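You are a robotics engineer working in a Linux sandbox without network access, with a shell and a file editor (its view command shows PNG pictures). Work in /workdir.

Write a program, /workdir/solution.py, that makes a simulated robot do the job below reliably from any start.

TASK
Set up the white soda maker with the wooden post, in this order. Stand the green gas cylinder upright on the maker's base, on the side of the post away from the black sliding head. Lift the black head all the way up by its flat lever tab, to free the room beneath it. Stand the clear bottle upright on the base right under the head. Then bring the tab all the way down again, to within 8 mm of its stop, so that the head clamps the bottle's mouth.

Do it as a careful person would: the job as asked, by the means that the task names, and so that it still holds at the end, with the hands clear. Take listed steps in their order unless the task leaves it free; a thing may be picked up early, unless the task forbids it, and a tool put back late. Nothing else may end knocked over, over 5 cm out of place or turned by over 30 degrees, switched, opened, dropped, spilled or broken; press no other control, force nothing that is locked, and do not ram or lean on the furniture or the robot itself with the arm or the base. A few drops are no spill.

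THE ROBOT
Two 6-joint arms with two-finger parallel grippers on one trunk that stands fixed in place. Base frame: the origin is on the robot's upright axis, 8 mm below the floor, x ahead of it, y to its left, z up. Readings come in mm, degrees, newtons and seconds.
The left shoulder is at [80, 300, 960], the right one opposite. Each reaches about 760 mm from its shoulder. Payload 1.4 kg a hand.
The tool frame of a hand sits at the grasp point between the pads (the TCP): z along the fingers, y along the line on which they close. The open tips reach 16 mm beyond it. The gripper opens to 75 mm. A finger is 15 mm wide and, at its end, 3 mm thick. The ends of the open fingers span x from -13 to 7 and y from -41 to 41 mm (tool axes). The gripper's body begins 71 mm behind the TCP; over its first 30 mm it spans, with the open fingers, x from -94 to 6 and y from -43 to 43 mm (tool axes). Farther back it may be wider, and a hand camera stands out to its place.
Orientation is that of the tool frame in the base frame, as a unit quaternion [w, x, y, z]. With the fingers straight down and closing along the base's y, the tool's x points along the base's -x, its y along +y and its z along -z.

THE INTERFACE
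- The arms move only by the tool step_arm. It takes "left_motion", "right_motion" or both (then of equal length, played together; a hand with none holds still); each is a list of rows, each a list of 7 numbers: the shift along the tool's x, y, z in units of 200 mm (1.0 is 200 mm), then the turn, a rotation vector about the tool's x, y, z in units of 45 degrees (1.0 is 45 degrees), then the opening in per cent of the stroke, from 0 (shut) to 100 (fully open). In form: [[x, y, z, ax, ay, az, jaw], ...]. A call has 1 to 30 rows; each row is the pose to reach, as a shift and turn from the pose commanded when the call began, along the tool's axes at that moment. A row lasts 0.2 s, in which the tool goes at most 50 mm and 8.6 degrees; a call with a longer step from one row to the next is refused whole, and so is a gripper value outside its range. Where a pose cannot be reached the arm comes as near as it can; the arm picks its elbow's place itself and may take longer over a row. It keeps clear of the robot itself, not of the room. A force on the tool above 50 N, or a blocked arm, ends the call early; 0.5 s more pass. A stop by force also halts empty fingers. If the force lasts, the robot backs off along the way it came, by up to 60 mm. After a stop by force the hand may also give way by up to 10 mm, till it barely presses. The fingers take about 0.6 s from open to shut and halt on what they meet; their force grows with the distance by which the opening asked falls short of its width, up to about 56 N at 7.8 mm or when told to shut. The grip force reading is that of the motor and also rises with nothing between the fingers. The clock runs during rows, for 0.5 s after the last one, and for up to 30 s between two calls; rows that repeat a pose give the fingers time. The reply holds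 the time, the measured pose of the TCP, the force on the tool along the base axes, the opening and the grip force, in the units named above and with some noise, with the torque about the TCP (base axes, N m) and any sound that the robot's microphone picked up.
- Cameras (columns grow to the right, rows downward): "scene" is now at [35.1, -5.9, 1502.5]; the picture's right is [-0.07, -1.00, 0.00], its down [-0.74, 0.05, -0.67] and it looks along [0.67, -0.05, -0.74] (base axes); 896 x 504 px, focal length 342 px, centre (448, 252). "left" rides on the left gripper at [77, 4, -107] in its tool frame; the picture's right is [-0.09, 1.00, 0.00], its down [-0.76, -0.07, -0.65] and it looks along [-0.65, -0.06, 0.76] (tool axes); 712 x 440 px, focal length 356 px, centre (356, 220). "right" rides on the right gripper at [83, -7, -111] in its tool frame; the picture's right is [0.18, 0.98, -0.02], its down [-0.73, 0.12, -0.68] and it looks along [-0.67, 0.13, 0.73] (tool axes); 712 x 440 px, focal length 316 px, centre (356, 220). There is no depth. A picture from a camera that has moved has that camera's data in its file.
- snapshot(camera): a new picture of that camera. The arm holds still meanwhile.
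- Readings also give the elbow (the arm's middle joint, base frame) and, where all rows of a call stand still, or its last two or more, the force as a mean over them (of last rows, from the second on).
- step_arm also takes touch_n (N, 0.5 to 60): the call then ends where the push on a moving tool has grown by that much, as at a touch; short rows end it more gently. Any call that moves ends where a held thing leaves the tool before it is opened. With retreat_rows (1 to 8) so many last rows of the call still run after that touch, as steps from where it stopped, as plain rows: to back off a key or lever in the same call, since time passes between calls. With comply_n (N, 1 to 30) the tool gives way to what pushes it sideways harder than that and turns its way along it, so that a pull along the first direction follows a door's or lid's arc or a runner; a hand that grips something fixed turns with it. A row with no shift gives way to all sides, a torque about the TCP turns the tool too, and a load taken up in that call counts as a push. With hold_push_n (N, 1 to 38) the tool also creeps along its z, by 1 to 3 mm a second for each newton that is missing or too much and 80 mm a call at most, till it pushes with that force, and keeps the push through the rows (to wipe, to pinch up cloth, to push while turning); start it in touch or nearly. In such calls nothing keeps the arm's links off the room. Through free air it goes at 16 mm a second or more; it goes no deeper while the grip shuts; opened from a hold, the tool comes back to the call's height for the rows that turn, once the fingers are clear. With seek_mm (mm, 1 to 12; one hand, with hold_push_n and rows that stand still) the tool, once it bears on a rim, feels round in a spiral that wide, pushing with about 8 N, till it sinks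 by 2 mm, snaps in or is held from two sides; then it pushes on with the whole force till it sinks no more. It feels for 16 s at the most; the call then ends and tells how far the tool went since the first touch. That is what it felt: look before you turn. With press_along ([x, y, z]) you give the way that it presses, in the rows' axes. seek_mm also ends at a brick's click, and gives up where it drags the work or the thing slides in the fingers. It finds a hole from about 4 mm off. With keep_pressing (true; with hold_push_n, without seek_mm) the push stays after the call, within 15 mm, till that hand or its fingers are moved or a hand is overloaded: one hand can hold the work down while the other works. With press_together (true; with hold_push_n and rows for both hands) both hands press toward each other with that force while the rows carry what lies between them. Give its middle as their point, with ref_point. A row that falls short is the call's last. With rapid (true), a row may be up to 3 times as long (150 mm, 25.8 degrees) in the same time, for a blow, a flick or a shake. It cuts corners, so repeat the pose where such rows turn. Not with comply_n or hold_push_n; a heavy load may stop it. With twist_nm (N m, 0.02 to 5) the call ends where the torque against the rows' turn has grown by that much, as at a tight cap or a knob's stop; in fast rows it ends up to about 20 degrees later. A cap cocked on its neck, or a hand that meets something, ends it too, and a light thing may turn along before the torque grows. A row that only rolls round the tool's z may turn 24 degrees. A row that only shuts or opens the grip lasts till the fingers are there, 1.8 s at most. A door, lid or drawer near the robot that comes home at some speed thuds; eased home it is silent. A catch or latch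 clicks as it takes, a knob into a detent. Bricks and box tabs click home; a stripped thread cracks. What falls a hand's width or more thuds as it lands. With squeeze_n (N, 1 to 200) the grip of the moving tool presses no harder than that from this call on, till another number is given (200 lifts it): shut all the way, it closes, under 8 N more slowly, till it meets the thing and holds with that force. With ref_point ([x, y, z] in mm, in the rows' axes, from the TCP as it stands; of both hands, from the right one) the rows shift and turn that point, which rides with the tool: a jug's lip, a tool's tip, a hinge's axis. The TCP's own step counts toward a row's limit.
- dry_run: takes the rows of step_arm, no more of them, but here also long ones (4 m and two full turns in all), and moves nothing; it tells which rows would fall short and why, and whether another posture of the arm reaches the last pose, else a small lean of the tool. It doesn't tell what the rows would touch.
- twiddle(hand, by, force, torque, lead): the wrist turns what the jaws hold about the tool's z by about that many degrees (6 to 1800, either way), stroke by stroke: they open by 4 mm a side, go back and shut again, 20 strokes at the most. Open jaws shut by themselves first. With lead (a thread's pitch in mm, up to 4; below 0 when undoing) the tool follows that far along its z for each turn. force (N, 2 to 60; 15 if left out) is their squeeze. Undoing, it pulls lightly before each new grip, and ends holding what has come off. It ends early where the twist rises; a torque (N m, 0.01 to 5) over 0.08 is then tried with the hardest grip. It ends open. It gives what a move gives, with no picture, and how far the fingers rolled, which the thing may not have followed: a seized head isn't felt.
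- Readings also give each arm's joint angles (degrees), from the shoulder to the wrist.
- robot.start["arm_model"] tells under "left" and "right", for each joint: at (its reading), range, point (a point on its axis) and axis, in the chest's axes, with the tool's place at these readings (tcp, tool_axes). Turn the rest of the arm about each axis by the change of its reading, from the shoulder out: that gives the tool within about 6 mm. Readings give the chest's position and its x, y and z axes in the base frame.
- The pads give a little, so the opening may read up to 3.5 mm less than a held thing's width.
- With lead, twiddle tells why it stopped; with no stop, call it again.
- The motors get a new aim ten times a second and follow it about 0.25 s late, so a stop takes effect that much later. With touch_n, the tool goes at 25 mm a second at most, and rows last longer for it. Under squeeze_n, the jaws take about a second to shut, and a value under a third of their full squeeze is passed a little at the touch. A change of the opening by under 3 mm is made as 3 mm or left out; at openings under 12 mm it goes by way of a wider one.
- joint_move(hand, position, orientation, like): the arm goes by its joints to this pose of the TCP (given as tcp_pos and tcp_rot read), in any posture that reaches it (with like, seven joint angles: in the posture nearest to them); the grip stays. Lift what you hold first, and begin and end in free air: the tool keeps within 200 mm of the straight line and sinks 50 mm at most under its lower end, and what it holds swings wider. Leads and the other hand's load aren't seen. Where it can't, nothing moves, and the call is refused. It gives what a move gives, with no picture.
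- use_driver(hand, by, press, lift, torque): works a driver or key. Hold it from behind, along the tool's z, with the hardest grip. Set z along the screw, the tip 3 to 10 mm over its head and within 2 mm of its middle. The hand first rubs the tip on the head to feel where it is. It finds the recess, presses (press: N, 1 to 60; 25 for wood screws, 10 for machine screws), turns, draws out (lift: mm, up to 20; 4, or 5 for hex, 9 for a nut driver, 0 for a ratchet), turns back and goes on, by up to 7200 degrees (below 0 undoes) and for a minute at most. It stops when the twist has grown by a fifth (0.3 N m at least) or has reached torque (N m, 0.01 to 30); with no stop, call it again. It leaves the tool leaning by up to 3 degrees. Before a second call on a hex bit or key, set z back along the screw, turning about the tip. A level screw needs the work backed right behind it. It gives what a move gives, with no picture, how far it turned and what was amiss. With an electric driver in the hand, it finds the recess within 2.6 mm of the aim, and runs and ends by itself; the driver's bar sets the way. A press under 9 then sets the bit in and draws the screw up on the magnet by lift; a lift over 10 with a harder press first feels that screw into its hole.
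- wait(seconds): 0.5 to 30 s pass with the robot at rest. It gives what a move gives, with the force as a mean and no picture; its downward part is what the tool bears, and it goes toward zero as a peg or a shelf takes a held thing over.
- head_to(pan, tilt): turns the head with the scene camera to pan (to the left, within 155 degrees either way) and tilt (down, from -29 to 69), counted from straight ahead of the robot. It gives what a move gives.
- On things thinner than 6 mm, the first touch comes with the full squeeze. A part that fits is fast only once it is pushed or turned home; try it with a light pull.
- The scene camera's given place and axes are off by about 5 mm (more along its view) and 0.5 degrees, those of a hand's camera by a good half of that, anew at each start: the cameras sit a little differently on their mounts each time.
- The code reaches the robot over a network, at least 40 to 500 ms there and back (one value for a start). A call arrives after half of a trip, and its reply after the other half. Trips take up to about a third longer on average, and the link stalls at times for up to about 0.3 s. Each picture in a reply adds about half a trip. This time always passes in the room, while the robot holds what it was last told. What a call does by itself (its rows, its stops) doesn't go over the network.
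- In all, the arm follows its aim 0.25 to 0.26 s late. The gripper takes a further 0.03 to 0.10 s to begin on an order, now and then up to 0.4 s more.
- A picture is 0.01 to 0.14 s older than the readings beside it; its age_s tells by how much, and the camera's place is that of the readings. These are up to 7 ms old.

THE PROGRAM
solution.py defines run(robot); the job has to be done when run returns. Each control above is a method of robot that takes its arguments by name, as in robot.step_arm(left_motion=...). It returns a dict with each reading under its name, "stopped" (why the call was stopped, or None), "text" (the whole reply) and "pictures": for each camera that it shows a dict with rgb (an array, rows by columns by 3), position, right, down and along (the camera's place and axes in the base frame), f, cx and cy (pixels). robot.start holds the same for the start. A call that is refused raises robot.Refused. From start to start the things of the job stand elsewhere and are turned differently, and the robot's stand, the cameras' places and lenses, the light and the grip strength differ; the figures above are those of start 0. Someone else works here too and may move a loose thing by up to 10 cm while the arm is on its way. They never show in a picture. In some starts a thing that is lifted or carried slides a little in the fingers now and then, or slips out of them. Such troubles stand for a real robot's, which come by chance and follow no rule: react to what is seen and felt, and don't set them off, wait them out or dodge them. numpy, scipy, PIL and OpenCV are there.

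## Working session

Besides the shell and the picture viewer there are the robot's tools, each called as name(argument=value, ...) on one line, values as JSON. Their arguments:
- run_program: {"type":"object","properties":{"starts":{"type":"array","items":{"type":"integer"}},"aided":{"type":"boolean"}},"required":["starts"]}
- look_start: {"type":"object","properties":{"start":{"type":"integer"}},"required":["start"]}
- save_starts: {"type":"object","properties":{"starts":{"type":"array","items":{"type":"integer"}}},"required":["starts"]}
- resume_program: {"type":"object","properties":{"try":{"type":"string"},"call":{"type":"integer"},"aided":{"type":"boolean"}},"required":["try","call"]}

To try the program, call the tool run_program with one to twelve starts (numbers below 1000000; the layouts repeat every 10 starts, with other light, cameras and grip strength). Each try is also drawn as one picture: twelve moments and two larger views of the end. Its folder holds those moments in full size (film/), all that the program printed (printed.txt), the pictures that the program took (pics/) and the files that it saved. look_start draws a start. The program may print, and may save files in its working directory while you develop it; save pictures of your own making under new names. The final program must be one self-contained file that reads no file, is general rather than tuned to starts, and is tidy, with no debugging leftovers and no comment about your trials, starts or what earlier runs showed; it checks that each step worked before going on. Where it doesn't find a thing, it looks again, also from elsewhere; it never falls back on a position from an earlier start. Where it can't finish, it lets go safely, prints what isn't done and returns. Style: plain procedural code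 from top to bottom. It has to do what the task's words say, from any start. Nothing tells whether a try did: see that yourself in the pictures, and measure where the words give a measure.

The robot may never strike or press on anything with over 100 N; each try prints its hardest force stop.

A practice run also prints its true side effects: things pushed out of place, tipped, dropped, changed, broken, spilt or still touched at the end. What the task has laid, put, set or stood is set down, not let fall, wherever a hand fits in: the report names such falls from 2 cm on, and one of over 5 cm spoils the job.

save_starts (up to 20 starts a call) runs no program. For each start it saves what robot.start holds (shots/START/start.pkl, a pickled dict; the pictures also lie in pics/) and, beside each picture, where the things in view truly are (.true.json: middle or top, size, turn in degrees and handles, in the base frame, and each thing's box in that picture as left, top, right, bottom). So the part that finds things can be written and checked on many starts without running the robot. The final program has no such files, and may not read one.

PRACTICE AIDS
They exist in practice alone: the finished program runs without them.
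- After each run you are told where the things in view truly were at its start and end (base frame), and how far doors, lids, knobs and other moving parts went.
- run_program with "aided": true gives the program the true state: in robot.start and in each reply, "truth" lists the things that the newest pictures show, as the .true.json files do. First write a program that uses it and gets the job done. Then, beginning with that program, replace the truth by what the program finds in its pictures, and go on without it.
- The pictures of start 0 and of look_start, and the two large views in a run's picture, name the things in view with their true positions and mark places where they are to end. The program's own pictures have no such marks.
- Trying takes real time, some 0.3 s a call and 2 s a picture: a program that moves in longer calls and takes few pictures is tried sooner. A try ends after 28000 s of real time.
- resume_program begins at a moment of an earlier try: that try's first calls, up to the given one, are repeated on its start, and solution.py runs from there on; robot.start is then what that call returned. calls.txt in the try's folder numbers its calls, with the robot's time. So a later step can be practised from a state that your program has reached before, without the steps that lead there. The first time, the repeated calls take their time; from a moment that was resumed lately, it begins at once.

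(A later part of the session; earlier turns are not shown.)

View /workdir/viz/ov0.png

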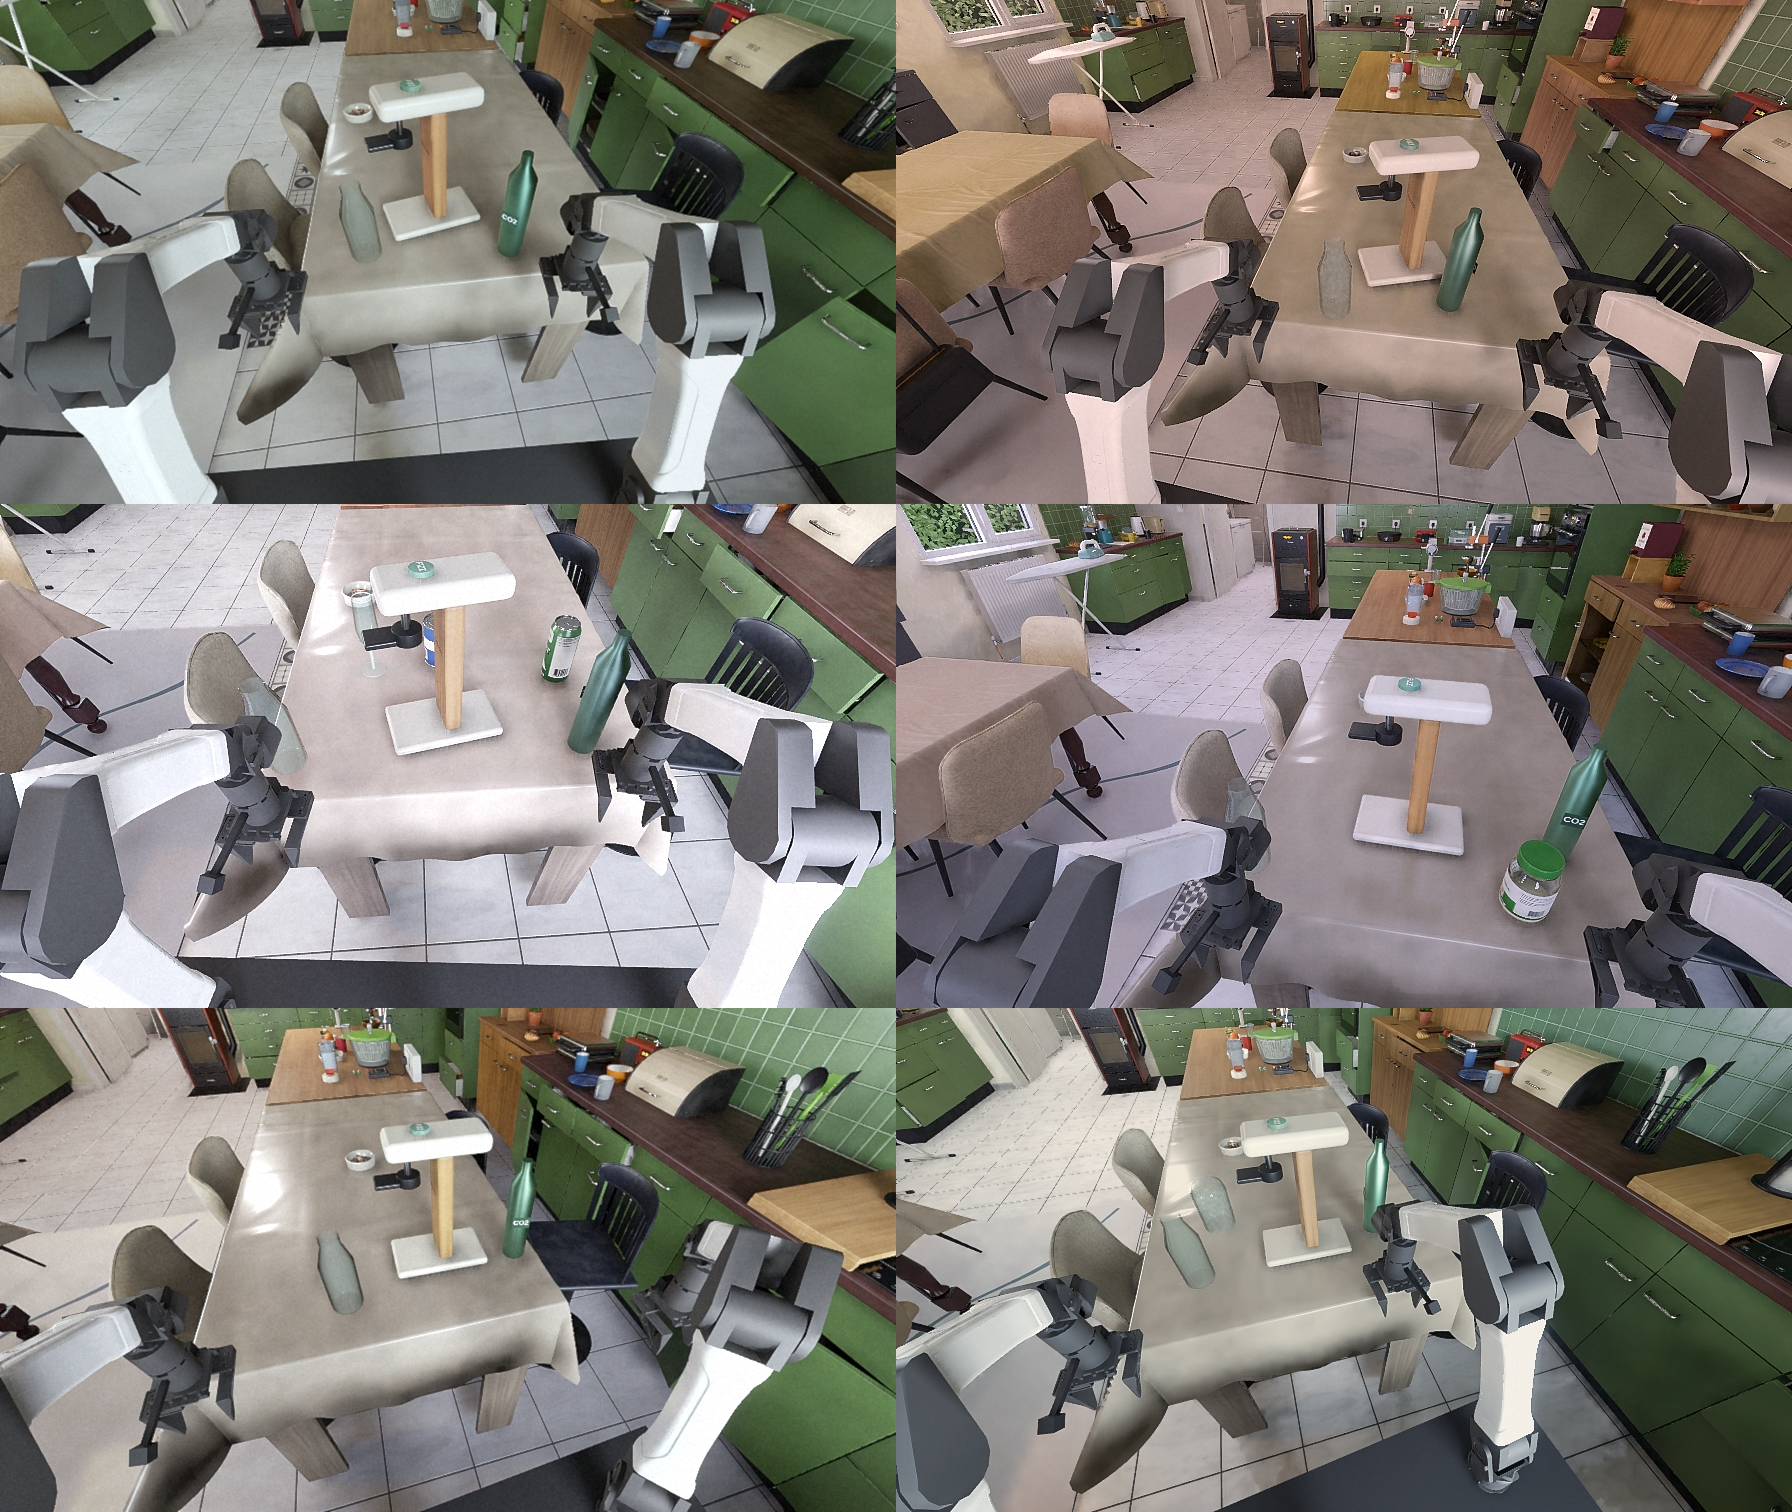

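View /workdir/viz/ov1.png

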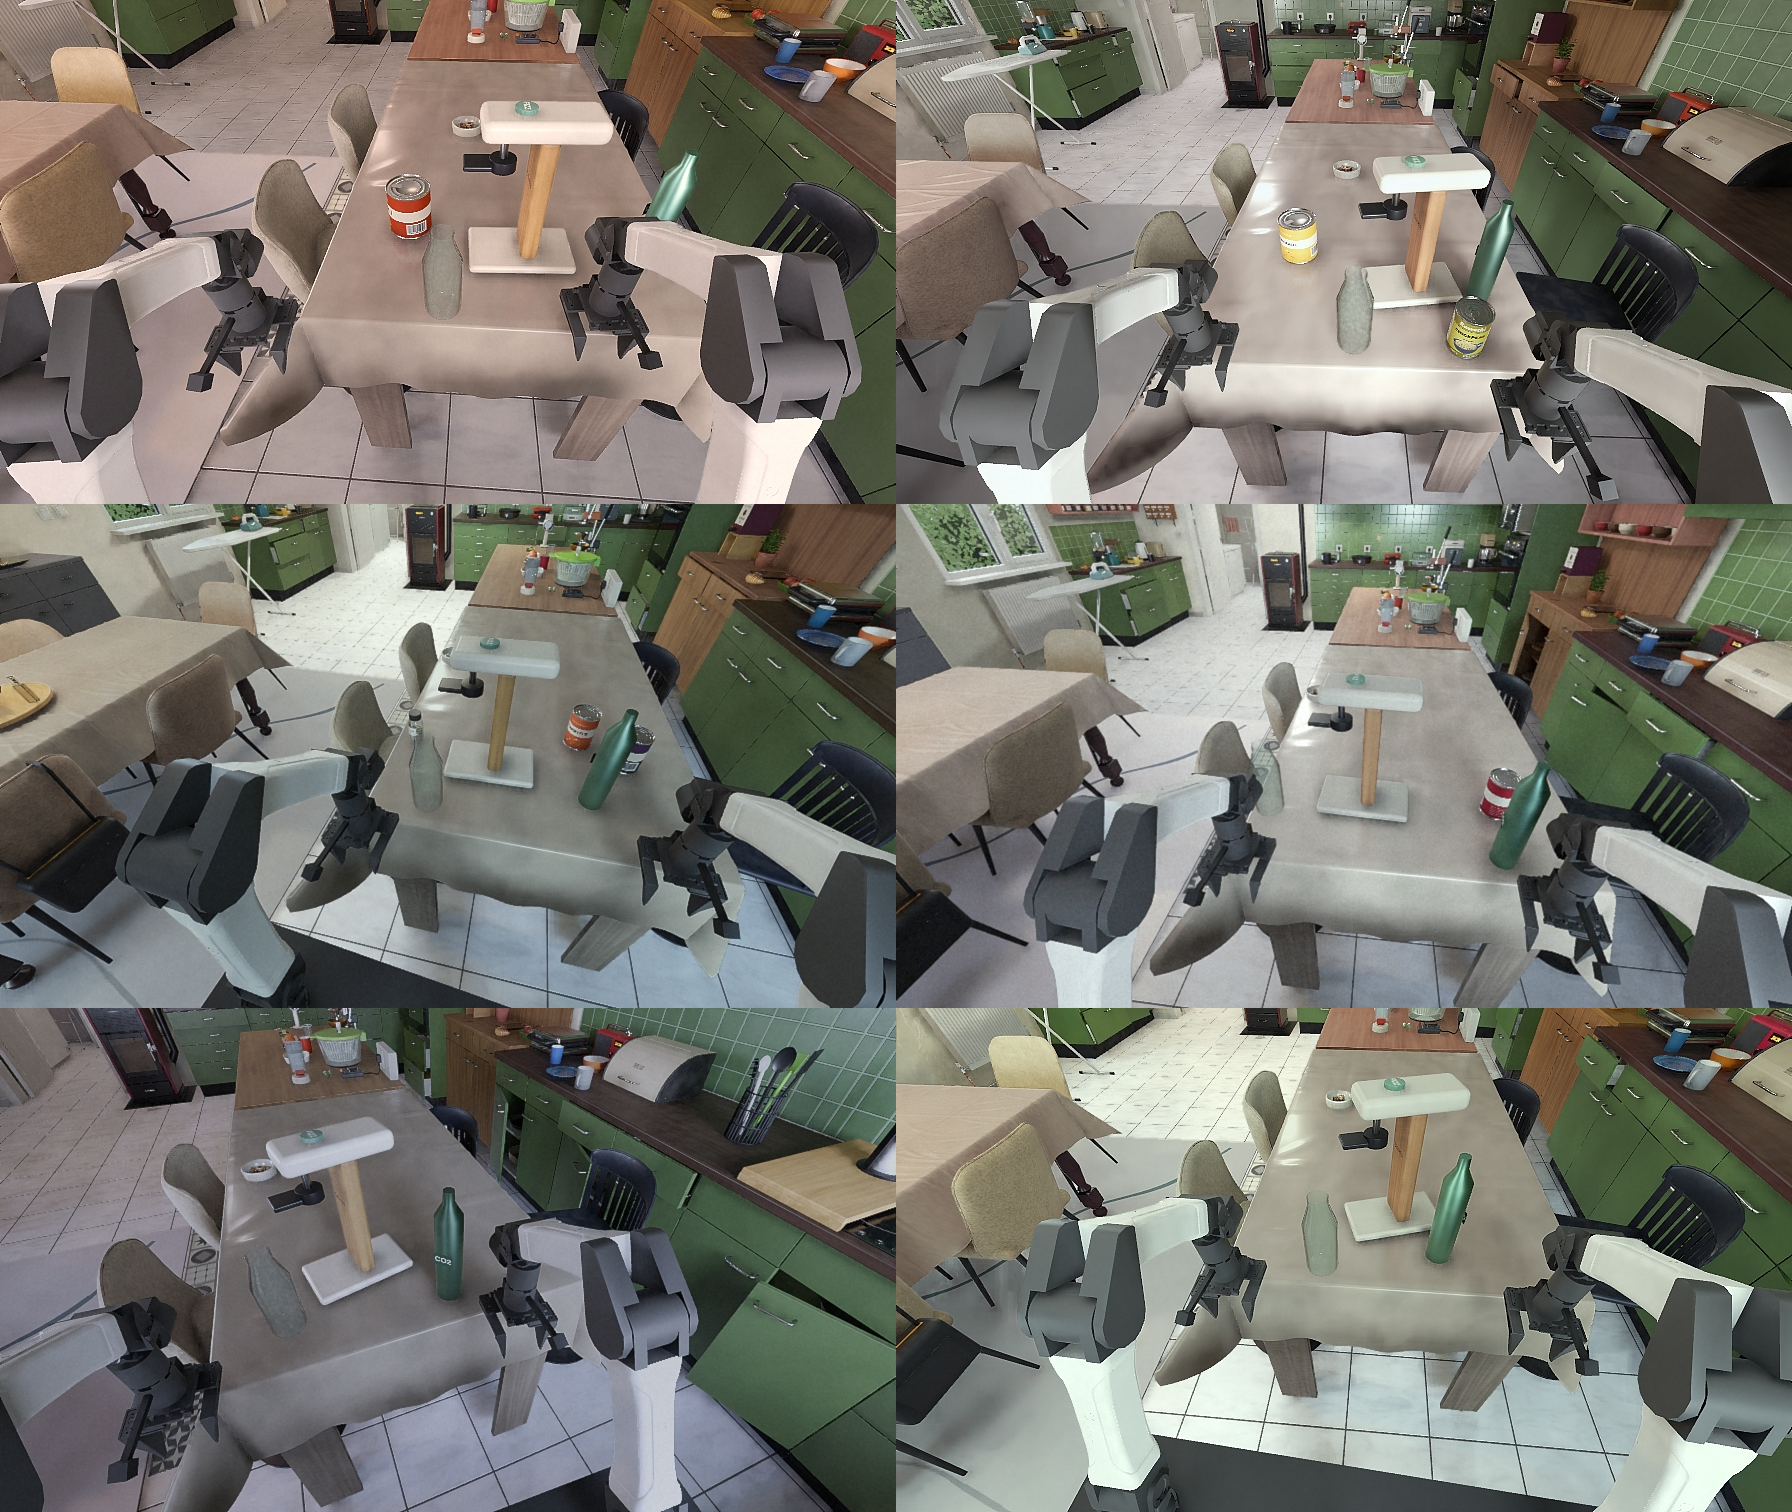

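```bash
cd /workdir; python3 -c "
from PIL import Image
a=Image.open('shots/2/pics/000_scene.png').crop((220,30,660,290)).resize((1760,1040),Image.LANCZOS); a.save('viz/z2.png')
a=Image.open('shots/0/pics/000_scene.png').crop((320,55,560,275)).resize((1200,1100),Image.LANCZOS); a.save('viz/z0.png')
import pickle
for i in range(20):
  d=pickle.load(open(f'shots/{i}/start.pkl','rb'))
  p=d['pictures']
  print(i,d['head pan, tilt'],p['scene']['position'],[ (p[c]['f'],p[c]['rgb'].shape) for c in p], d['left_tcp_pos'],d['right_tcp_pos'], p['left']['position'],p['right']['position'])
"
```

```text
0 [-4.2, 47.8] [  35.1   -5.9 1502.5] [(341.7, (504, 896, 3)), (316.2, (440, 712, 3)), (356.1, (440, 712, 3))] [397.5, 302.1, 885.6] [397.8, -303.6, 884.2] [320.8 304.9 991. ] [ 315.5 -309.9  993.4]
1 [10.7, 40.3] [  40.    16.2 1513.5] [(341.5, (504, 896, 3)), (371.2, (440, 712, 3)), (312.0, (440, 712, 3))] [397.1, 302.4, 885.3] [397.8, -302.8, 884.3] [315.2 306.2 993.4] [ 313.3 -310.2  992.5]
2 [1.3, 50.7] [  32.5    1.8 1498.5] [(394.6, (504, 896, 3)), (319.6, (440, 712, 3)), (375.2, (440, 712, 3))] [305.7, 302.6, 885.4] [397.8, -303.1, 884.5] [216.2 306.2 995.2] [ 314.3 -316.6  992.3]
3 [15.8, 34.8] [  41.6   24.9 1522.1] [(401.9, (504, 896, 3)), (324.3, (440, 712, 3)), (347.3, (440, 712, 3))] [306.1, 298.7, 885.6] [397.6, -299.5, 884.6] [222.5 306.2 994.8] [ 317.  -310.3  990.8]
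4 [-17.3, 44.2] [  34.6  -25.2 1507.7] [(353.0, (504, 896, 3)), (342.4, (440, 712, 3)), (323.8, (440, 712, 3))] [395.7, 299.4, 886.7] [270.9, -585.7, 885.1] [319.3 307.6 992.1] [ 189.8 -593.6  991.4]
5 [-20.3, 46.3] [  31.6  -28.7 1504.7] [(316.9, (504, 896, 3)), (312.7, (440, 712, 3)), (326.6, (440, 712, 3))] [398.5, 303.5, 885.3] [396.5, -300.5, 884.2] [322.1 313.5 990.1] [ 317.1 -312.   993.6]
6 [-3.5, 44.3] [  38.2   -5.2 1507.6] [(389.3, (504, 896, 3)), (315.3, (440, 712, 3)), (330.8, (440, 712, 3))] [397.4, 302.6, 885.2] [396.9, -298.3, 884.4] [321.2 308.9 989.5] [ 312.  -314.1  990.1]
7 [3.4, 38.2] [  42.8    5.3 1516.7] [(353.0, (504, 896, 3)), (352.0, (440, 712, 3)), (358.2, (440, 712, 3))] [393.6, 297.7, 889.3] [306.5, -300.8, 884.2] [312.9 312.1 994.5] [ 225.5 -309.2  989.7]
8 [16.6, 43.1] [  35.8   24.5 1509.4] [(323.0, (504, 896, 3)), (367.0, (440, 712, 3)), (323.0, (440, 712, 3))] [306.4, 300.0, 884.7] [397.1, -302.7, 884.3] [228.6 305.9 991.6] [ 314.3 -310.4  989.7]
9 [10.3, 36.3] [  42.7   16.2 1519.7] [(341.7, (504, 896, 3)), (339.3, (440, 712, 3)), (306.0, (440, 712, 3))] [397.1, 299.3, 885.2] [397.2, -299.1, 884.7] [318.2 307.6 989.2] [ 311.9 -307.7  993.6]
10 [-18.2, 42.1] [  35.8  -26.9 1510.8] [(379.0, (504, 896, 3)), (340.6, (440, 712, 3)), (299.1, (440, 712, 3))] [397.3, 299.2, 885.2] [397.6, -299.3, 884.5] [315.1 310.1 993.6] [ 318.5 -313.9  993.1]
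11 [8.4, 48.3] [  34.    11.8 1501.7] [(353.9, (504, 896, 3)), (333.5, (440, 712, 3)), (372.5, (440, 712, 3))] [397.5, 297.4, 885.3] [397.8, -302.6, 884.0] [316.1 311.8 991.3] [ 307.8 -305.7  993.5]
12 [-1.8, 43.6] [  38.9   -2.6 1508.6] [(392.7, (504, 896, 3)), (321.6, (440, 712, 3)), (363.7, (440, 712, 3))] [305.6, 297.6, 885.2] [397.6, -299.4, 884.6] [218.8 308.4 993.3] [ 316.1 -304.5  994. ]
13 [3.7, 35.4] [  44.5    5.8 1521.1] [(379.8, (504, 896, 3)), (369.1, (440, 712, 3)), (371.7, (440, 712, 3))] [306.5, 302.4, 885.0] [397.9, -301.9, 884.5] [223.6 305.2 991.2] [ 313.6 -304.   988.2]
14 [-18.5, 37.7] [  38.7  -28.3 1517.6] [(403.0, (504, 896, 3)), (359.0, (440, 712, 3)), (366.1, (440, 712, 3))] [395.5, 301.7, 886.4] [270.3, -586.1, 885.6] [315.8 307.  992.3] [ 191.4 -587.   992.8]
15 [-4.0, 33.4] [  45.6   -6.4 1524.4] [(337.0, (504, 896, 3)), (344.6, (440, 712, 3)), (316.7, (440, 712, 3))] [398.0, 301.0, 884.6] [396.6, -299.4, 884.2] [314.2 313.1 992.4] [ 317.4 -313.7  989.7]
16 [-11.6, 37.8] [  41.4  -17.9 1517.4] [(372.0, (504, 896, 3)), (362.2, (440, 712, 3)), (304.3, (440, 712, 3))] [396.9, 302.9, 885.0] [397.0, -298.4, 884.2] [312.2 306.8 992. ] [ 318.1 -311.8  990.3]
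17 [-5.5, 45.3] [  37.3   -8.  1506.2] [(382.5, (504, 896, 3)), (338.0, (440, 712, 3)), (316.8, (440, 712, 3))] [393.5, 300.8, 888.5] [306.9, -300.8, 884.4] [310.6 303.4 994.4] [ 221.5 -309.1  990.6]
18 [-7.1, 37.8] [  42.5  -11.1 1517.4] [(397.2, (504, 896, 3)), (296.6, (440, 712, 3)), (338.0, (440, 712, 3))] [305.9, 299.0, 885.0] [396.8, -299.7, 884.4] [225.9 305.6 990.9] [ 315.5 -305.   990.4]
19 [-2.0, 33.9] [  45.5   -3.2 1523.6] [(320.1, (504, 896, 3)), (329.2, (440, 712, 3)), (303.7, (440, 712, 3))] [397.8, 303.2, 885.3] [397.5, -303.0, 884.4] [310.2 307.1 995. ] [ 309.4 -315.   993.4]
```

View /workdir/viz/z2.png

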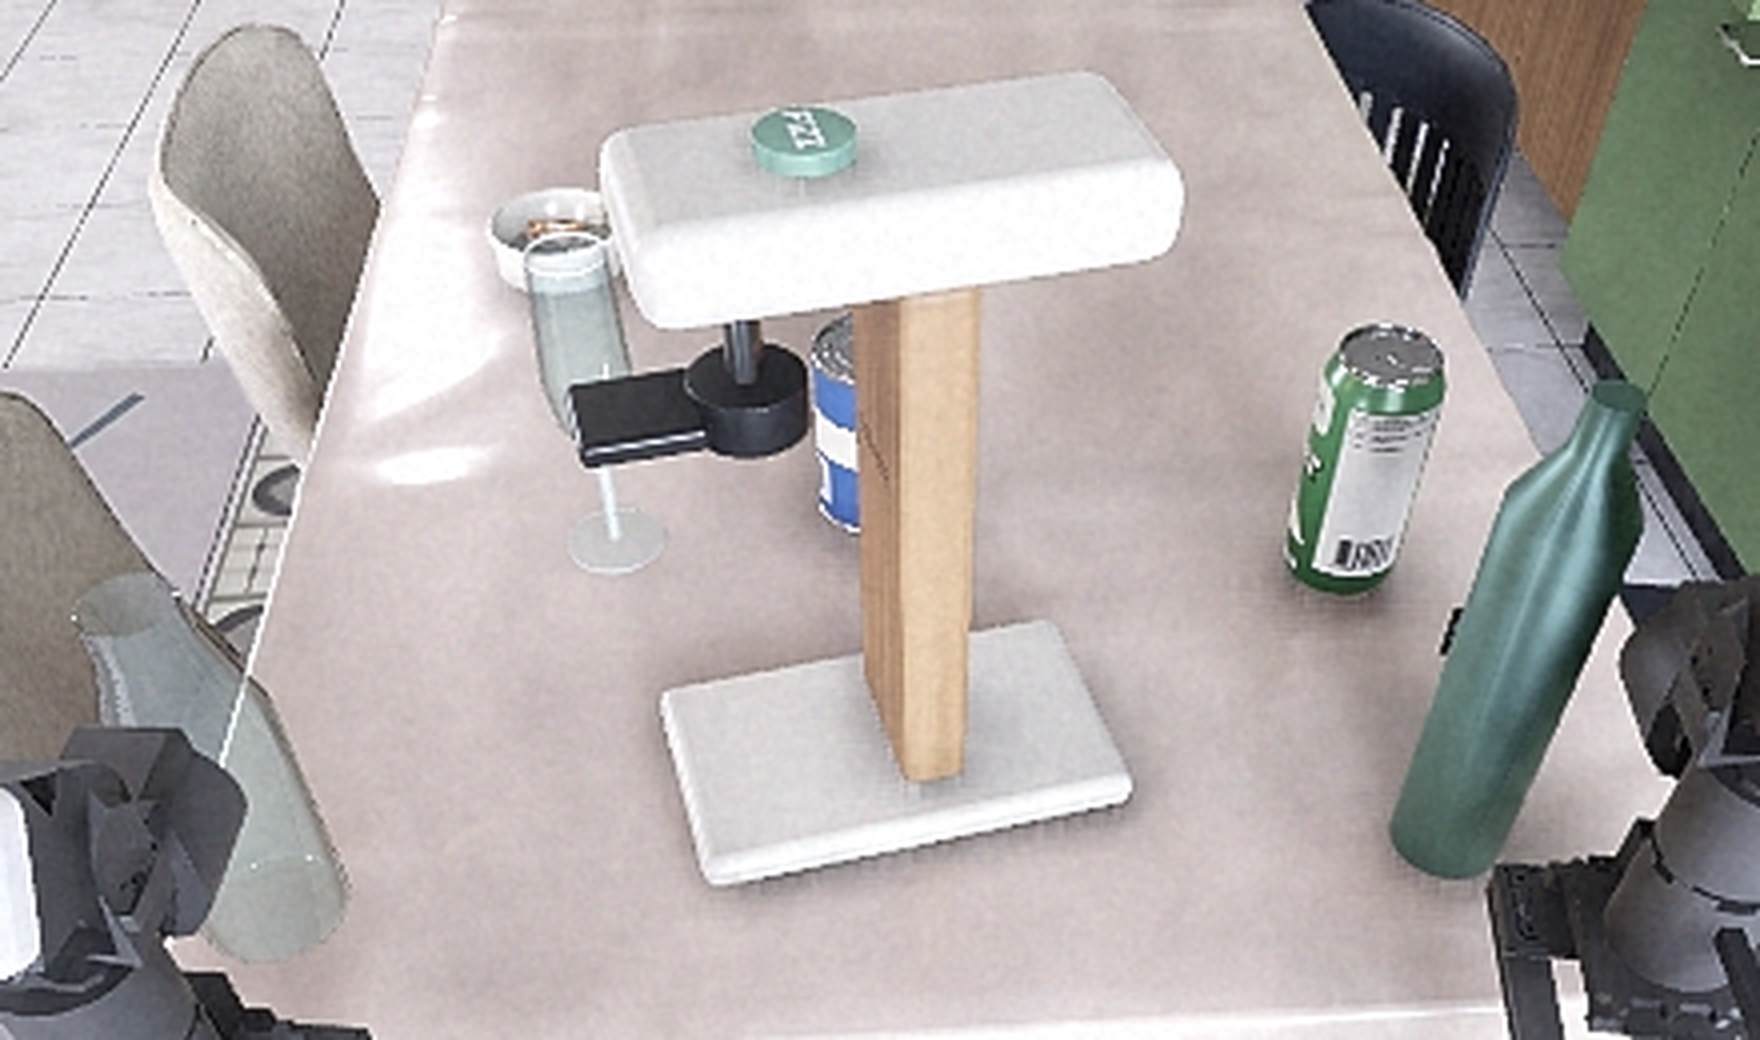

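View /workdir/viz/z0.png

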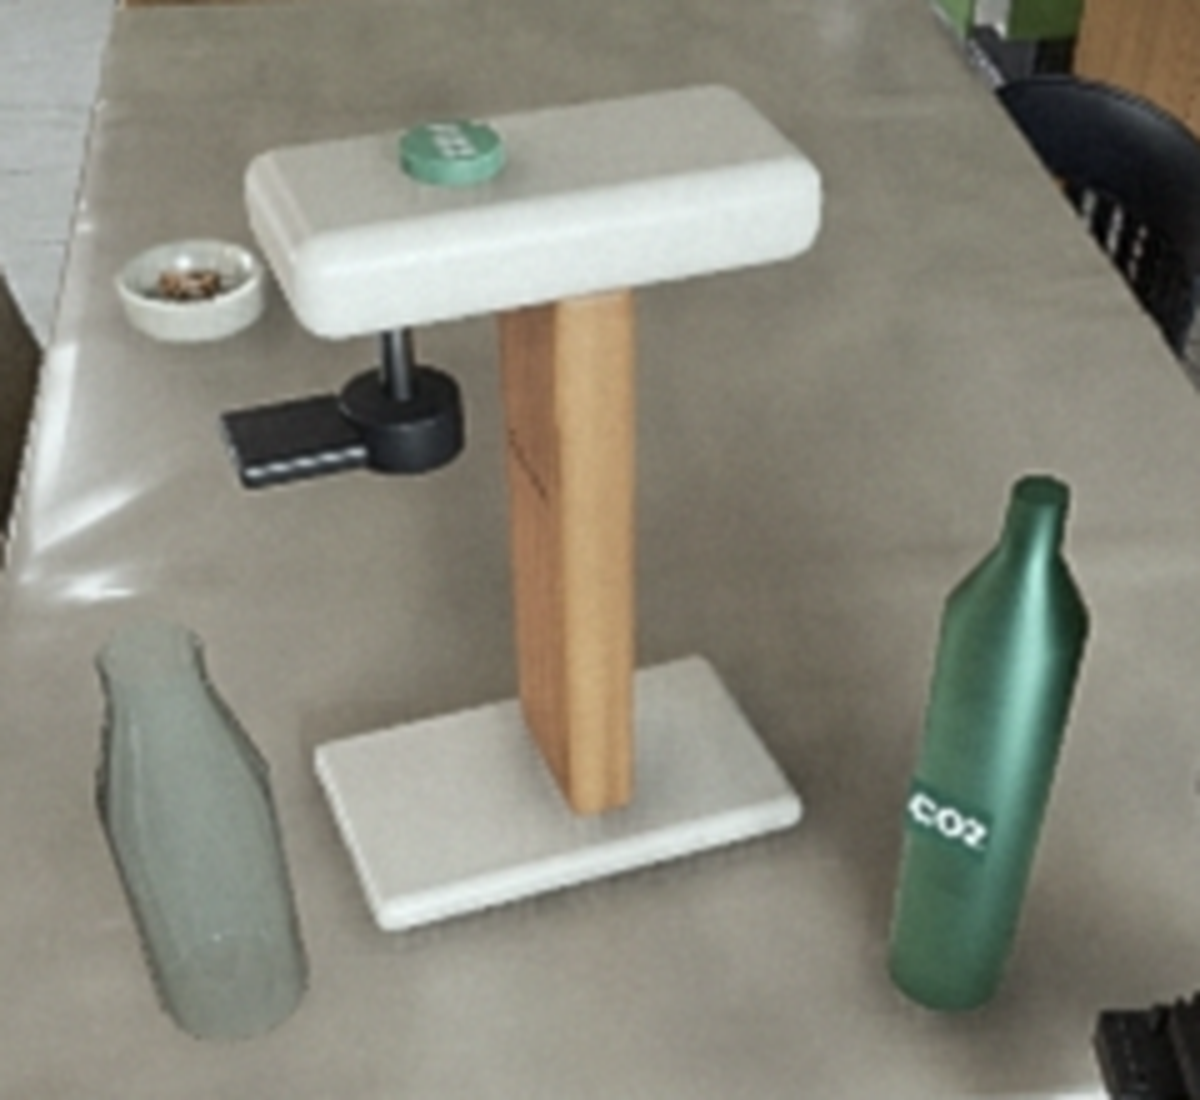

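```bash
cd /workdir; mkdir -p dev; cat > dev/base.py <<'EOF'
import numpy as np, pickle
from scipy.spatial.transform import Rotation as Rot
def quat(R):
    x,y,z,w=Rot.from_matrix(R).as_quat(); return [float(w),float(x),float(y),float(z)]
def mat(q):
    return Rot.from_quat([q[1],q[2],q[3],q[0]]).as_matrix()
def aim(yaw,pitch,roll=0):
    R0=np.array([[0,0,1],[0,1,0],[-1,0,0.]])
    return Rot.from_euler('ZY',[yaw,pitch],degrees=True).as_matrix()@R0@Rot.from_euler('z',roll,degrees=True).as_matrix()
CMD={}; JAW={'left':100,'right':100}; LOG=[]
def show(r,h,tag=''):
    p=np.array(r[h+'_tcp_pos']);R=mat(r[h+'_tcp_rot'])
    e=p-CMD[h][0]; a=Rot.from_matrix(R@CMD[h][1].T).as_rotvec(degrees=True)
    print(tag,h,'t',r['time_s'],'p',p,'err',e.round(1),a.round(1),'F',r[h+'_wrist_force'],'M',r[h+'_moment'],'w',r[h+'_grip_width'],r[h+'_gripper_force'],'q',r[h+'_joint angles'],r['stopped'],list(r.get('pictures',{})))
    LOG.append((tag,r))
def jm(robot,h,p,R,tag='jm'):
    r=robot.joint_move(hand=h,position=[float(v) for v in p],orientation=quat(R)); CMD[h]=(np.array(p,float),R); show(r,h,tag); return r
def mv(robot,h,p=None,R=None,jaw=None,step=25,tag='mv',hold=1,**kw):
    p0,R0=CMD[h]; p=p0 if p is None else np.array(p,float); R=R0 if R is None else R
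    if jaw is not None: JAW[h]=jaw
    d=R0.T@(p-p0); a=Rot.from_matrix(R0.T@R).as_rotvec(degrees=True)
    n=int(min(30-hold,max(1,np.ceil(np.linalg.norm(d)/step),np.ceil(np.linalg.norm(a)/6))))
    rows=[[float(v) for v in list(d*min(1,k/n)/200)+list(a*min(1,k/n)/45)+[JAW[h]]] for k in range(1,n+1+hold)]
    r=robot.step_arm(**{h+'_motion':rows},**kw); CMD[h]=(p,R); show(r,h,tag); return r
def snap(robot,c,tag='snap'):
    r=robot.snapshot(camera=c); LOG.append((tag,r)); return r
def dump():
    pickle.dump(LOG,open('log.pkl','wb'))
def thing(r,name):
    for t in r['truth']:
        if t['name']==name: return t
EOF
cat > dev/e1.py <<'EOF'
def run(robot):
    LOG.append(('start',robot.start))
    print(robot.start['truth'])
    try:
        for h,s in (('left',1),('right',-1)):
            CMD[h]=(np.array(robot.start[h+'_tcp_pos']),mat(robot.start[h+'_tcp_rot']))
            r=mv(robot,h,[300,s*330,900],aim(0,90))
            print(r['text'])
            r=jm(robot,h,[350,s*380,1080],aim(0,30))
            print(r['text'])
        r=robot.head_to(pan=0,tilt=40); print(r['text'],list(r['pictures']))
        r=snap(robot,'scene'); print(r['text'], r.keys())
        snap(robot,'left'); snap(robot,'right')
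        jm(robot,'left',[420,300,1080],aim(-35,40)); snap(robot,'left')
        jm(robot,'right',[420,-300,1080],aim(35,40)); snap(robot,'right')
        snap(robot,'scene')
        jm(robot,'left',[450,250,1075],aim(-35,10)); snap(robot,'left')
        jm(robot,'right',[450,-260,1075],aim(25,10)); snap(robot,'right')
        snap(robot,'scene')
        jm(robot,'left',[350,300,1250],aim(0,0))
        jm(robot,'left',[300,0,1280],aim(-90,0)); snap(robot,'scene')
        jm(robot,'left',[300,0,1280],aim(-90,0,40)); snap(robot,'scene')
        jm(robot,'left',[300,0,1280],aim(-90,0,-50)); snap(robot,'scene')
    finally:
        dump()
EOF
cat dev/base.py dev/e1.py > solution.py
```

```text
(no output)
```

run_program(starts=[0], aided=true)

```text
start 0: the program ran to its end; ended at 18 s after 25 calls; force stops 0; side effects: none; picture: runs/002_start0/film.png
truly, at the start (base frame, mm): gas cylinder middle [581.0, -206.0, 1021.0], turned 48.0 degrees; soda maker gas cylinder bay top [740.0, -89.0, 908.0], turned -163.0 degrees; soda maker sealing head middle [698.0, 54.0, 1122.0], slid to 44.0 (shut 0.0, open 44.0); soda bottle middle [593.0, 137.0, 988.0], turned 102.0 degrees; soda maker bottle stand top [703.0, 36.0, 908.0], turned -163.0 degrees
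truly, at the end (base frame, mm): gas cylinder middle [581.0, -206.0, 1021.0], turned 48.0 degrees; soda maker gas cylinder bay top [740.0, -89.0, 908.0], turned -163.0 degrees; soda maker sealing head middle [698.0, 54.0, 1122.0], slid to 44.0 (shut 0.0, open 44.0); soda bottle middle [593.0, 137.0, 988.0], turned 102.0 degrees; soda maker middle [720.0, -22.0, 1056.0], turned -163.0 degrees; soda maker gas button middle [712.0, 7.0, 1228.0], slid to -0.0 (shut 0.0, open 6.0)
truly, parts that move: soda maker sealing head slides from 0 (shut) to 44 (open) mm: 44 at the start, 44 to 44 on the way, 44 at the end; soda maker gas button slides from 0 (shut) to 6 (open) mm: -0 at the start, -0 to -0 on the way, -0 at the end
 -32.4, 0.0, 122.6, 32.3, 68.8, -13.2]
right_elbow: [-50.0, -247.9, 1183.0]
chest position: [0.0, 0.0, 960.1]
chest axes: [[1.0, -0.0001, 0.0], [0.0001, 1.0, 0.0], [0.0, 0.0, 1.0]]
head pan, tilt: [-4.2, 47.8]
time_s: 7.2
left_tcp_pos: [349.4, 379.9, 1079.3]
left_tcp_rot: [0.498, -0.002, 0.867, -0.003]
left_wrist_force: [0.4, -1.7, -0.5]
left_moment: [-0.02, 0.05, 0.04]
left_grip_width: 75.0
left_gripper_force: 0.2
left_joint angles: [-25.6, -32.3, 0.0, 122.7, 32.6, 68.0, -13.2]
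left_elbow: [-49.0, 248.1, 1183.1]
right_tcp_pos: [350.7, -380.0, 1081.3]
right_tcp_rot: [0.5, 0.001, 0.866, -0.003]
right_wrist_force: [1.6, 0.9, 2.9]
right_moment: [-0.01, 0.04, -0.01]
right_grip_width: 75.0
right_gripper_force: 0.1
right_joint angles: [-25.1, -32.4, 0.0, 122.5, 32.3, 68.8, -13.2]
right_elbow: [-50.0, -247.9, 1183.0]
chest position: [0.1, 0.0, 960.1]
chest axes: [[1.0, 0.0, 0.0], [0.0, 1.0, 0.0], [0.0, 0.0, 1.0]]
head pan, tilt: [0.1, 40.0] []
taken dict_keys(['stopped', 'text', 'taken', 'truth', 'pictures'])
jm left t 8.6 p [ 418.5  301.5 1079.4] err [-1.5  1.5 -0.6] [ 0.3 -0.   0.5] F [-5.7, -1.7, -4.5] M [0.05, -0.02, 0.02] w 75.0 0.1 q [-11.6, -6.7, 0.0, 97.8, 49.3, 56.7, -33.9] None []
jm right t 9.8 p [ 419.7 -302.5 1080.4] err [-0.3 -2.5  0.4] [-0.4 -0.5 -0.8] F [-3.2, 1.4, -1.5] M [-0.05, 0.0, -0.13] w 75.0 0.2 q [-11.6, -6.9, 0.0, 98.0, 48.7, 57.0, -33.7] None []
jm left t 11.2 p [ 452.5  252.8 1076.4] err [2.5 2.8 1.4] [0.3 0.  0.6] F [3.6, 0.5, 2.7] M [0.03, 0.1, 0.05] w 75.0 0.0 q [-8.8, -16.0, 0.0, 130.4, -10.5, 47.6, -9.7] None []
jm right t 12.5 p [ 451.8 -262.1 1075.9] err [ 1.8 -2.1  0.9] [-0.1  0.4  0. ] F [3.8, -2.1, 2.7] M [-0.03, 0.08, 0.09] w 75.0 0.1 q [-6.3, -19.5, 0.0, 133.4, -11.8, 59.3, -6.2] None []
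jm left t 13.8 p [ 350.1  301.4 1255.4] err [0.1 1.4 5.4] [ 0.1 -1.1  0.2] F [-0.1, 1.7, 1.6] M [0.07, -0.13, -0.04] w 75.0 0.0 q [-0.3, -42.9, 0.0, 112.6, 19.2, 89.9, -0.1] None []
jm left t 15.0 p [3.0140e+02 5.0000e-01 1.2746e+03] err [ 1.4  0.5 -5.4] [0.2 0.9 0.5] F [1.7, 1.1, -1.4] M [0.04, 0.11, 0.0] w 75.0 0.0 q [29.0, -11.0, 0.0, 91.2, 10.3, 29.5, 0.5] None []
jm left t 16.1 p [ 301.6   -0.  1281.7] err [ 1.6 -0.   1.7] [-0.1  0.2 -0.1] F [2.1, -0.4, 3.3] M [0.06, 0.09, -0.03] w 75.0 0.0 q [32.0, -16.0, 0.0, 96.1, 9.8, 31.9, -39.7] None []
jm left t 17.6 p [ 2.9700e+02 -1.0000e-01  1.2801e+03] err [-3.  -0.1  0.1] [-0.1  0.1  0. ] F [-0.8, -1.4, 0.8] M [0.06, 0.01, 0.01] w 75.0 0.1 q [26.3, -6.4, 0.0, 90.3, 5.9, 26.3, 50.2] None []
```

```bash
cd /workdir; ls runs/002_start0 runs/002_start0/*/; cat runs/002_start0/calls.txt | cut -c1-200; head -c 4000 runs/002_start0/printed.txt
```

```text
runs/002_start0:
calls.txt
film
film.png
log.pkl
pics
printed.txt
solution.py

runs/002_start0/film/:
00_0s.png
01_6s.png
02_6s.png
03_7s.png
04_10s.png
05_13s.png
06_13s.png
07_15s.png
08_16s.png
09_18s.png
10_18s.png
11_18s.png

runs/002_start0/pics/:
000_left.json
000_left.png
000_right.json
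000_right.png
000_scene.json
000_scene.png
007_scene.json
007_scene.png
008_left.json
008_left.png
009_right.json
009_right.png
011_left.json
011_left.png
013_right.json
013_right.png
014_scene.json
014_scene.png
016_left.json
016_left.png
018_right.json
018_right.png
019_scene.json
019_scene.png
022_scene.json
022_scene.png
024_scene.json
024_scene.png
026_scene.json
026_scene.png
1 1.8 s step_arm
2 3.0 s joint_move
3 4.8 s step_arm
4 6.0 s joint_move
5 7.2 s head_to
6 7.2 s snapshot
7 7.3 s snapshot
8 7.5 s snapshot
9 8.6 s joint_move
10 8.7 s snapshot
11 9.8 s joint_move
12 9.9 s snapshot
13 10.0 s snapshot
14 11.2 s joint_move
15 11.3 s snapshot
16 12.5 s joint_move
17 12.6 s snapshot
18 12.7 s snapshot
19 13.8 s joint_move
20 15.0 s joint_move
21 15.1 s snapshot
22 16.1 s joint_move
23 16.2 s snapshot
24 17.6 s joint_move
25 17.7 s snapshot
[{'name': 'gas cylinder', 'centre': [581.0, -206.0, 1021.0], 'size': [58.0, 58.0, 265.0], 'yaw': 48.0, 'tilt': 0, 'foot_top_z': [888.0, 1153.0]}, {'name': 'soda maker gas cylinder bay', 'top': [740.0, -89.0, 908.0], 'size': [72.0, 72.0], 'yaw': -163.0}, {'name': 'soda maker sealing head', 'centre': [698.0, 54.0, 1122.0], 'handles': [[685.0, 95.0, 1122.0]], 'moves': 'slides', 'axis': [0.0, 0.0, -1.0], 'now': 44.0, 'shut_open': [0.0, 44.0]}, {'name': 'soda bottle', 'centre': [593.0, 137.0, 988.0], 'size': [74.0, 71.0, 200.0], 'yaw': 102.0, 'tilt': 0, 'foot_top_z': [888.0, 1088.0]}, {'name': 'soda maker bottle stand', 'top': [703.0, 36.0, 908.0], 'size': [90.0, 90.0], 'yaw': -163.0}]
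mv left t 1.8 p [301.4 328.4 899.7] err [ 1.4 -1.6 -0.3] [0.  0.2 0. ] F [3.0, -1.0, 0.7] M [0.02, 0.06, 0.05] w 75.0 0.1 q [-5.7, 6.3, 0.0, 116.5, 57.3, 90.1, -5.7] None []
time_s: 1.8
left_tcp_pos: [301.4, 328.4, 899.7]
left_tcp_rot: [-0.002, 0.0, 1.0, 0.0]
left_wrist_force: [3.0, -1.0, 0.7]
left_moment: [0.02, 0.06, 0.05]
left_grip_width: 75.0
left_gripper_force: 0.1
left_joint angles: [-5.7, 6.3, 0.0, 116.5, 57.3, 90.1, -5.7]
left_elbow: [109.0, 304.9, 1222.0]
right_tcp_pos: [397.8, -303.9, 884.2]
right_tcp_rot: [0.002, 0.001, 1.0, -0.004]
right_wrist_force: [-0.9, -0.7, 0.1]
right_moment: [-0.02, 0.0, -0.03]
right_grip_width: 75.0
right_gripper_force: 0.0
right_joint angles: [-0.4, 26.8, 0.0, 93.3, 59.7, 90.4, -0.3]
right_elbow: [198.9, -301.0, 1196.1]
left joints allow a turn about the tool's z of: [120.0, -130.0]
chest position: [0.1, 0.0, 960.1]
chest axes: [[1.0, 0.0, 0.0], [0.0, 1.0, 0.0], [0.0, 0.0, 1.0]]
head pan, tilt: [-4.2, 47.8]
jm left t 3.0 p [ 349.6  379.2 1079. ] err [-0.4 -0.8 -1. ] [-0.4  0.3  0. ] F [2.8, -0.2, 2.8] M [-0.04, 0.05, 0.06] w 75.0 0.0 q [-25.4, -32.3, 0.0, 122.8, 32.5, 68.1, -13.1] None []
time_s: 3.0
left_tcp_pos: [349.6, 379.2, 1079.0]
left_tcp_rot: [0.498, -0.002, 0.867, -0.003]
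left_wrist_force: [2.8, -0.2, 2.8]
left_moment: [-0.04, 0.05, 0.06]
left_grip_width: 75.0
left_gripper_force: 0.0
left_joint angles: [-25.4, -32.3, 0.0, 122.8, 32.5, 68.1, -13.1]
left_elbow: [-49.0, 248.1, 1183.1]
right_tcp_pos: [397.8, -303.8, 884.2]
right_tcp_rot: [0.002, 0.001, 1.0, -0.004]
right_wrist_force: [0.5, -0.2, -0.6]
right_moment: [-0.02, 0.0, 0.0]
right_grip_width: 75.0
right_gripper_force: 0.0
right_joint angles: [-0.4, 26.8, 0.0, 93.3, 59.7, 90.4, -0.3]
right_elbow: [198.9, -301.0, 1196.1]
chest position: [0.1, 0.0, 960.1]
chest axes: [[1.0, 0.0, 0.0], [0.0, 1.0, 0.0], [0.0, 0.0, 1.0]]
head pan, tilt: [-4.2, 47.8]
mv right t 4.8 p [ 299.3 -328.8  899. ] err [-0.7  1.2 -1. ] [-0.2  0.6 -0.1] F [4.5, 0.8, 0.5] M [-0.05, 0.07, -0.04] w 75.0 0.1 q [-5.7, 6.3, 0.0, 116.8, 57.4, 90.3, -5.6] None []
time_s: 4.8
left_tcp_pos: [349.4, 379.9, 1079.3]
left_tcp_rot: [0.498, -0.002, 0.867, -0.003]
left_wrist_force: [0.2, -0.7, 0.3]
left_moment: [0.0, 0.06, 0.03]
left_grip_width: 75.0
left_gripper_force: 0.1
left_joint angles: [-25.6, -32.3, 0.0, 122.7, 32.6, 68.0, -13.2]
left_elbow: [-49.0, 248.1, 1183.1]
right_tcp_pos: [299.3, -328.8, 899.0]
right_tcp_rot: [-0.005, 0.001, 1.0, -0.002]
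right_wrist_force: [4.5, 0.8, 0.5]
right_moment: [-0.05, 0.07, -0.04]
right_grip_width: 75.0
right_gripper_force: 0.1
right_joint angles: [-5.7, 6.3, 0.0, 116.8, 57.4, 90.3, -5.6]
right_elbow: [109.0, -305.1, 1221.9]
right joints allow a turn about the tool's z of: [130.0, -120.0]
chest position: [0.1, 0.0, 960.1]
chest axes: [[1.0, 0.0, 0.0], [0.0, 1.0, 0.0], [0.0, 0.0, 1.0]]
head pan, tilt: [-4.2, 47.8]
jm right t 6.0 p [ 350.7 -380.  1081.2] err [0.7 0.  1.2] [-0.2 -0.  -0.3] F [0.4, 2.9, -0.2] M [-0.06, -0.04, -0.04] w 75.0 0.1 q [-25.1, -32.4, 0.0, 122.6, 32.3, 68.8, -13.2] None []
time_s: 6.0
left_tcp_pos: [349.4, 379.9, 1079.3]
left_tcp_rot: [0.498, -0.002, 0.867, -0.003]
left_wrist_force: [1.1, -0.1, 0.6]
left_moment: [-0.06, 0.05, 0.06]
left_grip_width: 75.0
left_gripper_force: 0.1
left_joint angles: [-25.6, -32.3, 0.0, 122.7, 32.6, 68.0, -13.
```

View /workdir/runs/002_start0/film.png

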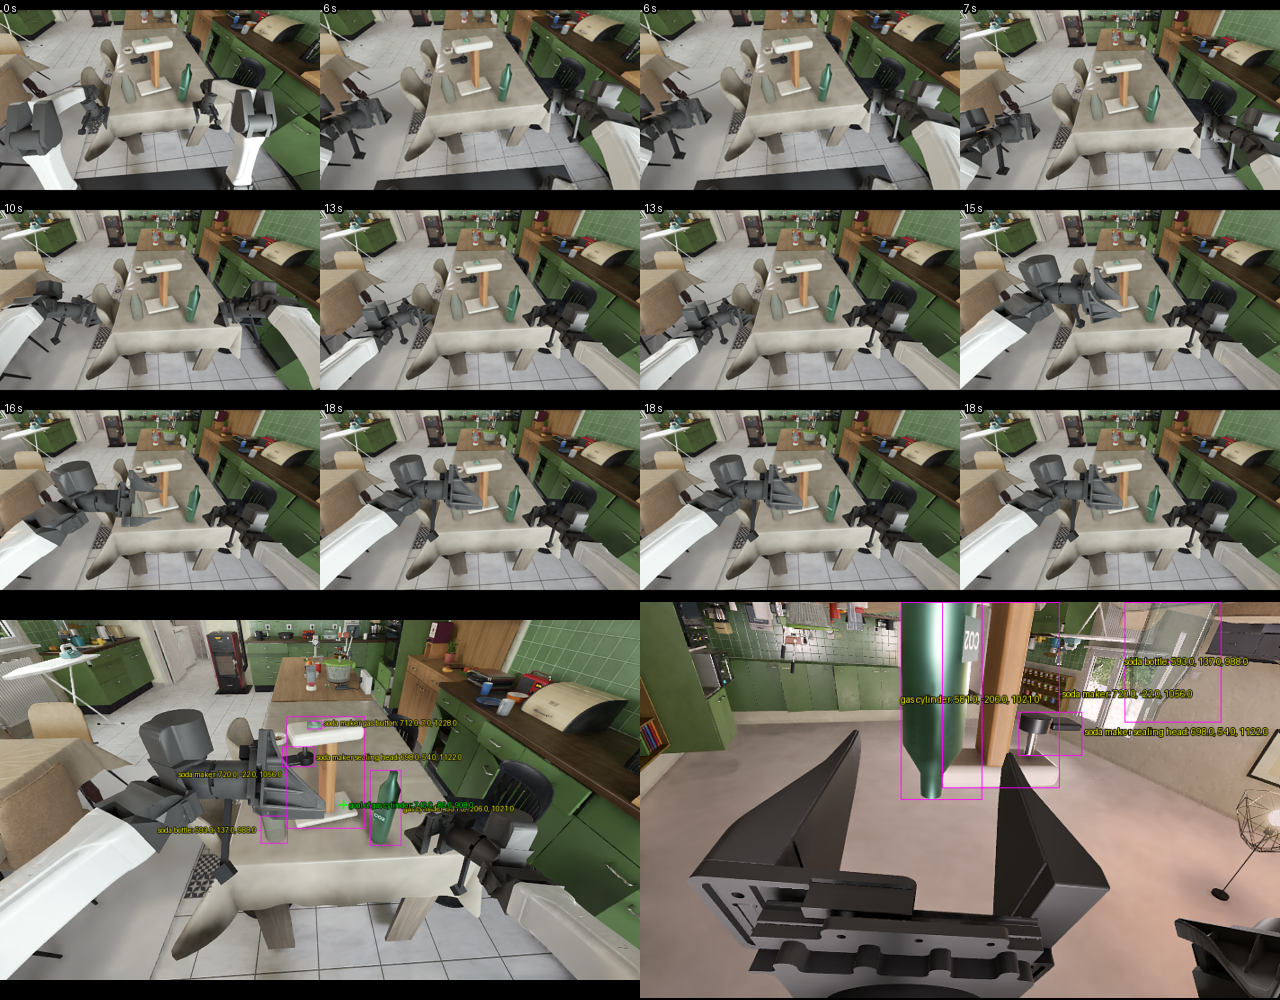

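```bash
cd /workdir; cat > dev/mont.py <<'EOF'
import sys
from PIL import Image
def mont(files,out,cols=2,crop=None,scale=1,flip=True):
    ims=[]
    for f in files:
        a=Image.open(f).convert('RGB') if isinstance(f,str) else Image.fromarray(f)
        if flip and isinstance(f,str) and ('_left' in f or '_right' in f): a=a.rotate(180)
        if crop: a=a.crop(crop)
        if scale!=1: a=a.resize((int(a.width*scale),int(a.height*scale)),Image.LANCZOS)
        ims.append(a)
    w=max(a.width for a in ims);h=max(a.height for a in ims)
    W=Image.new('RGB',(w*cols,h*((len(ims)+cols-1)//cols)))
    for k,a in enumerate(ims): W.paste(a,((k%cols)*w,(k//cols)*h))
    W.save(out)
if __name__=='__main__':
    mont(sys.argv[3:],sys.argv[1],int(sys.argv[2]))
EOF
P=runs/002_start0/pics; python3 dev/mont.py viz/a.png 2 $P/008_left.png $P/009_right.png $P/011_left.png $P/013_right.png $P/016_left.png $P/018_right.png
python3 -c "
import sys; sys.path.insert(0,'dev')
from mont import mont
P='runs/002_start0/pics/'
mont([P+'019_scene.png',P+'022_scene.png',P+'024_scene.png',P+'026_scene.png'],'viz/b.png',2,(120,110,560,400),2)"
```

```text
(no output)
```

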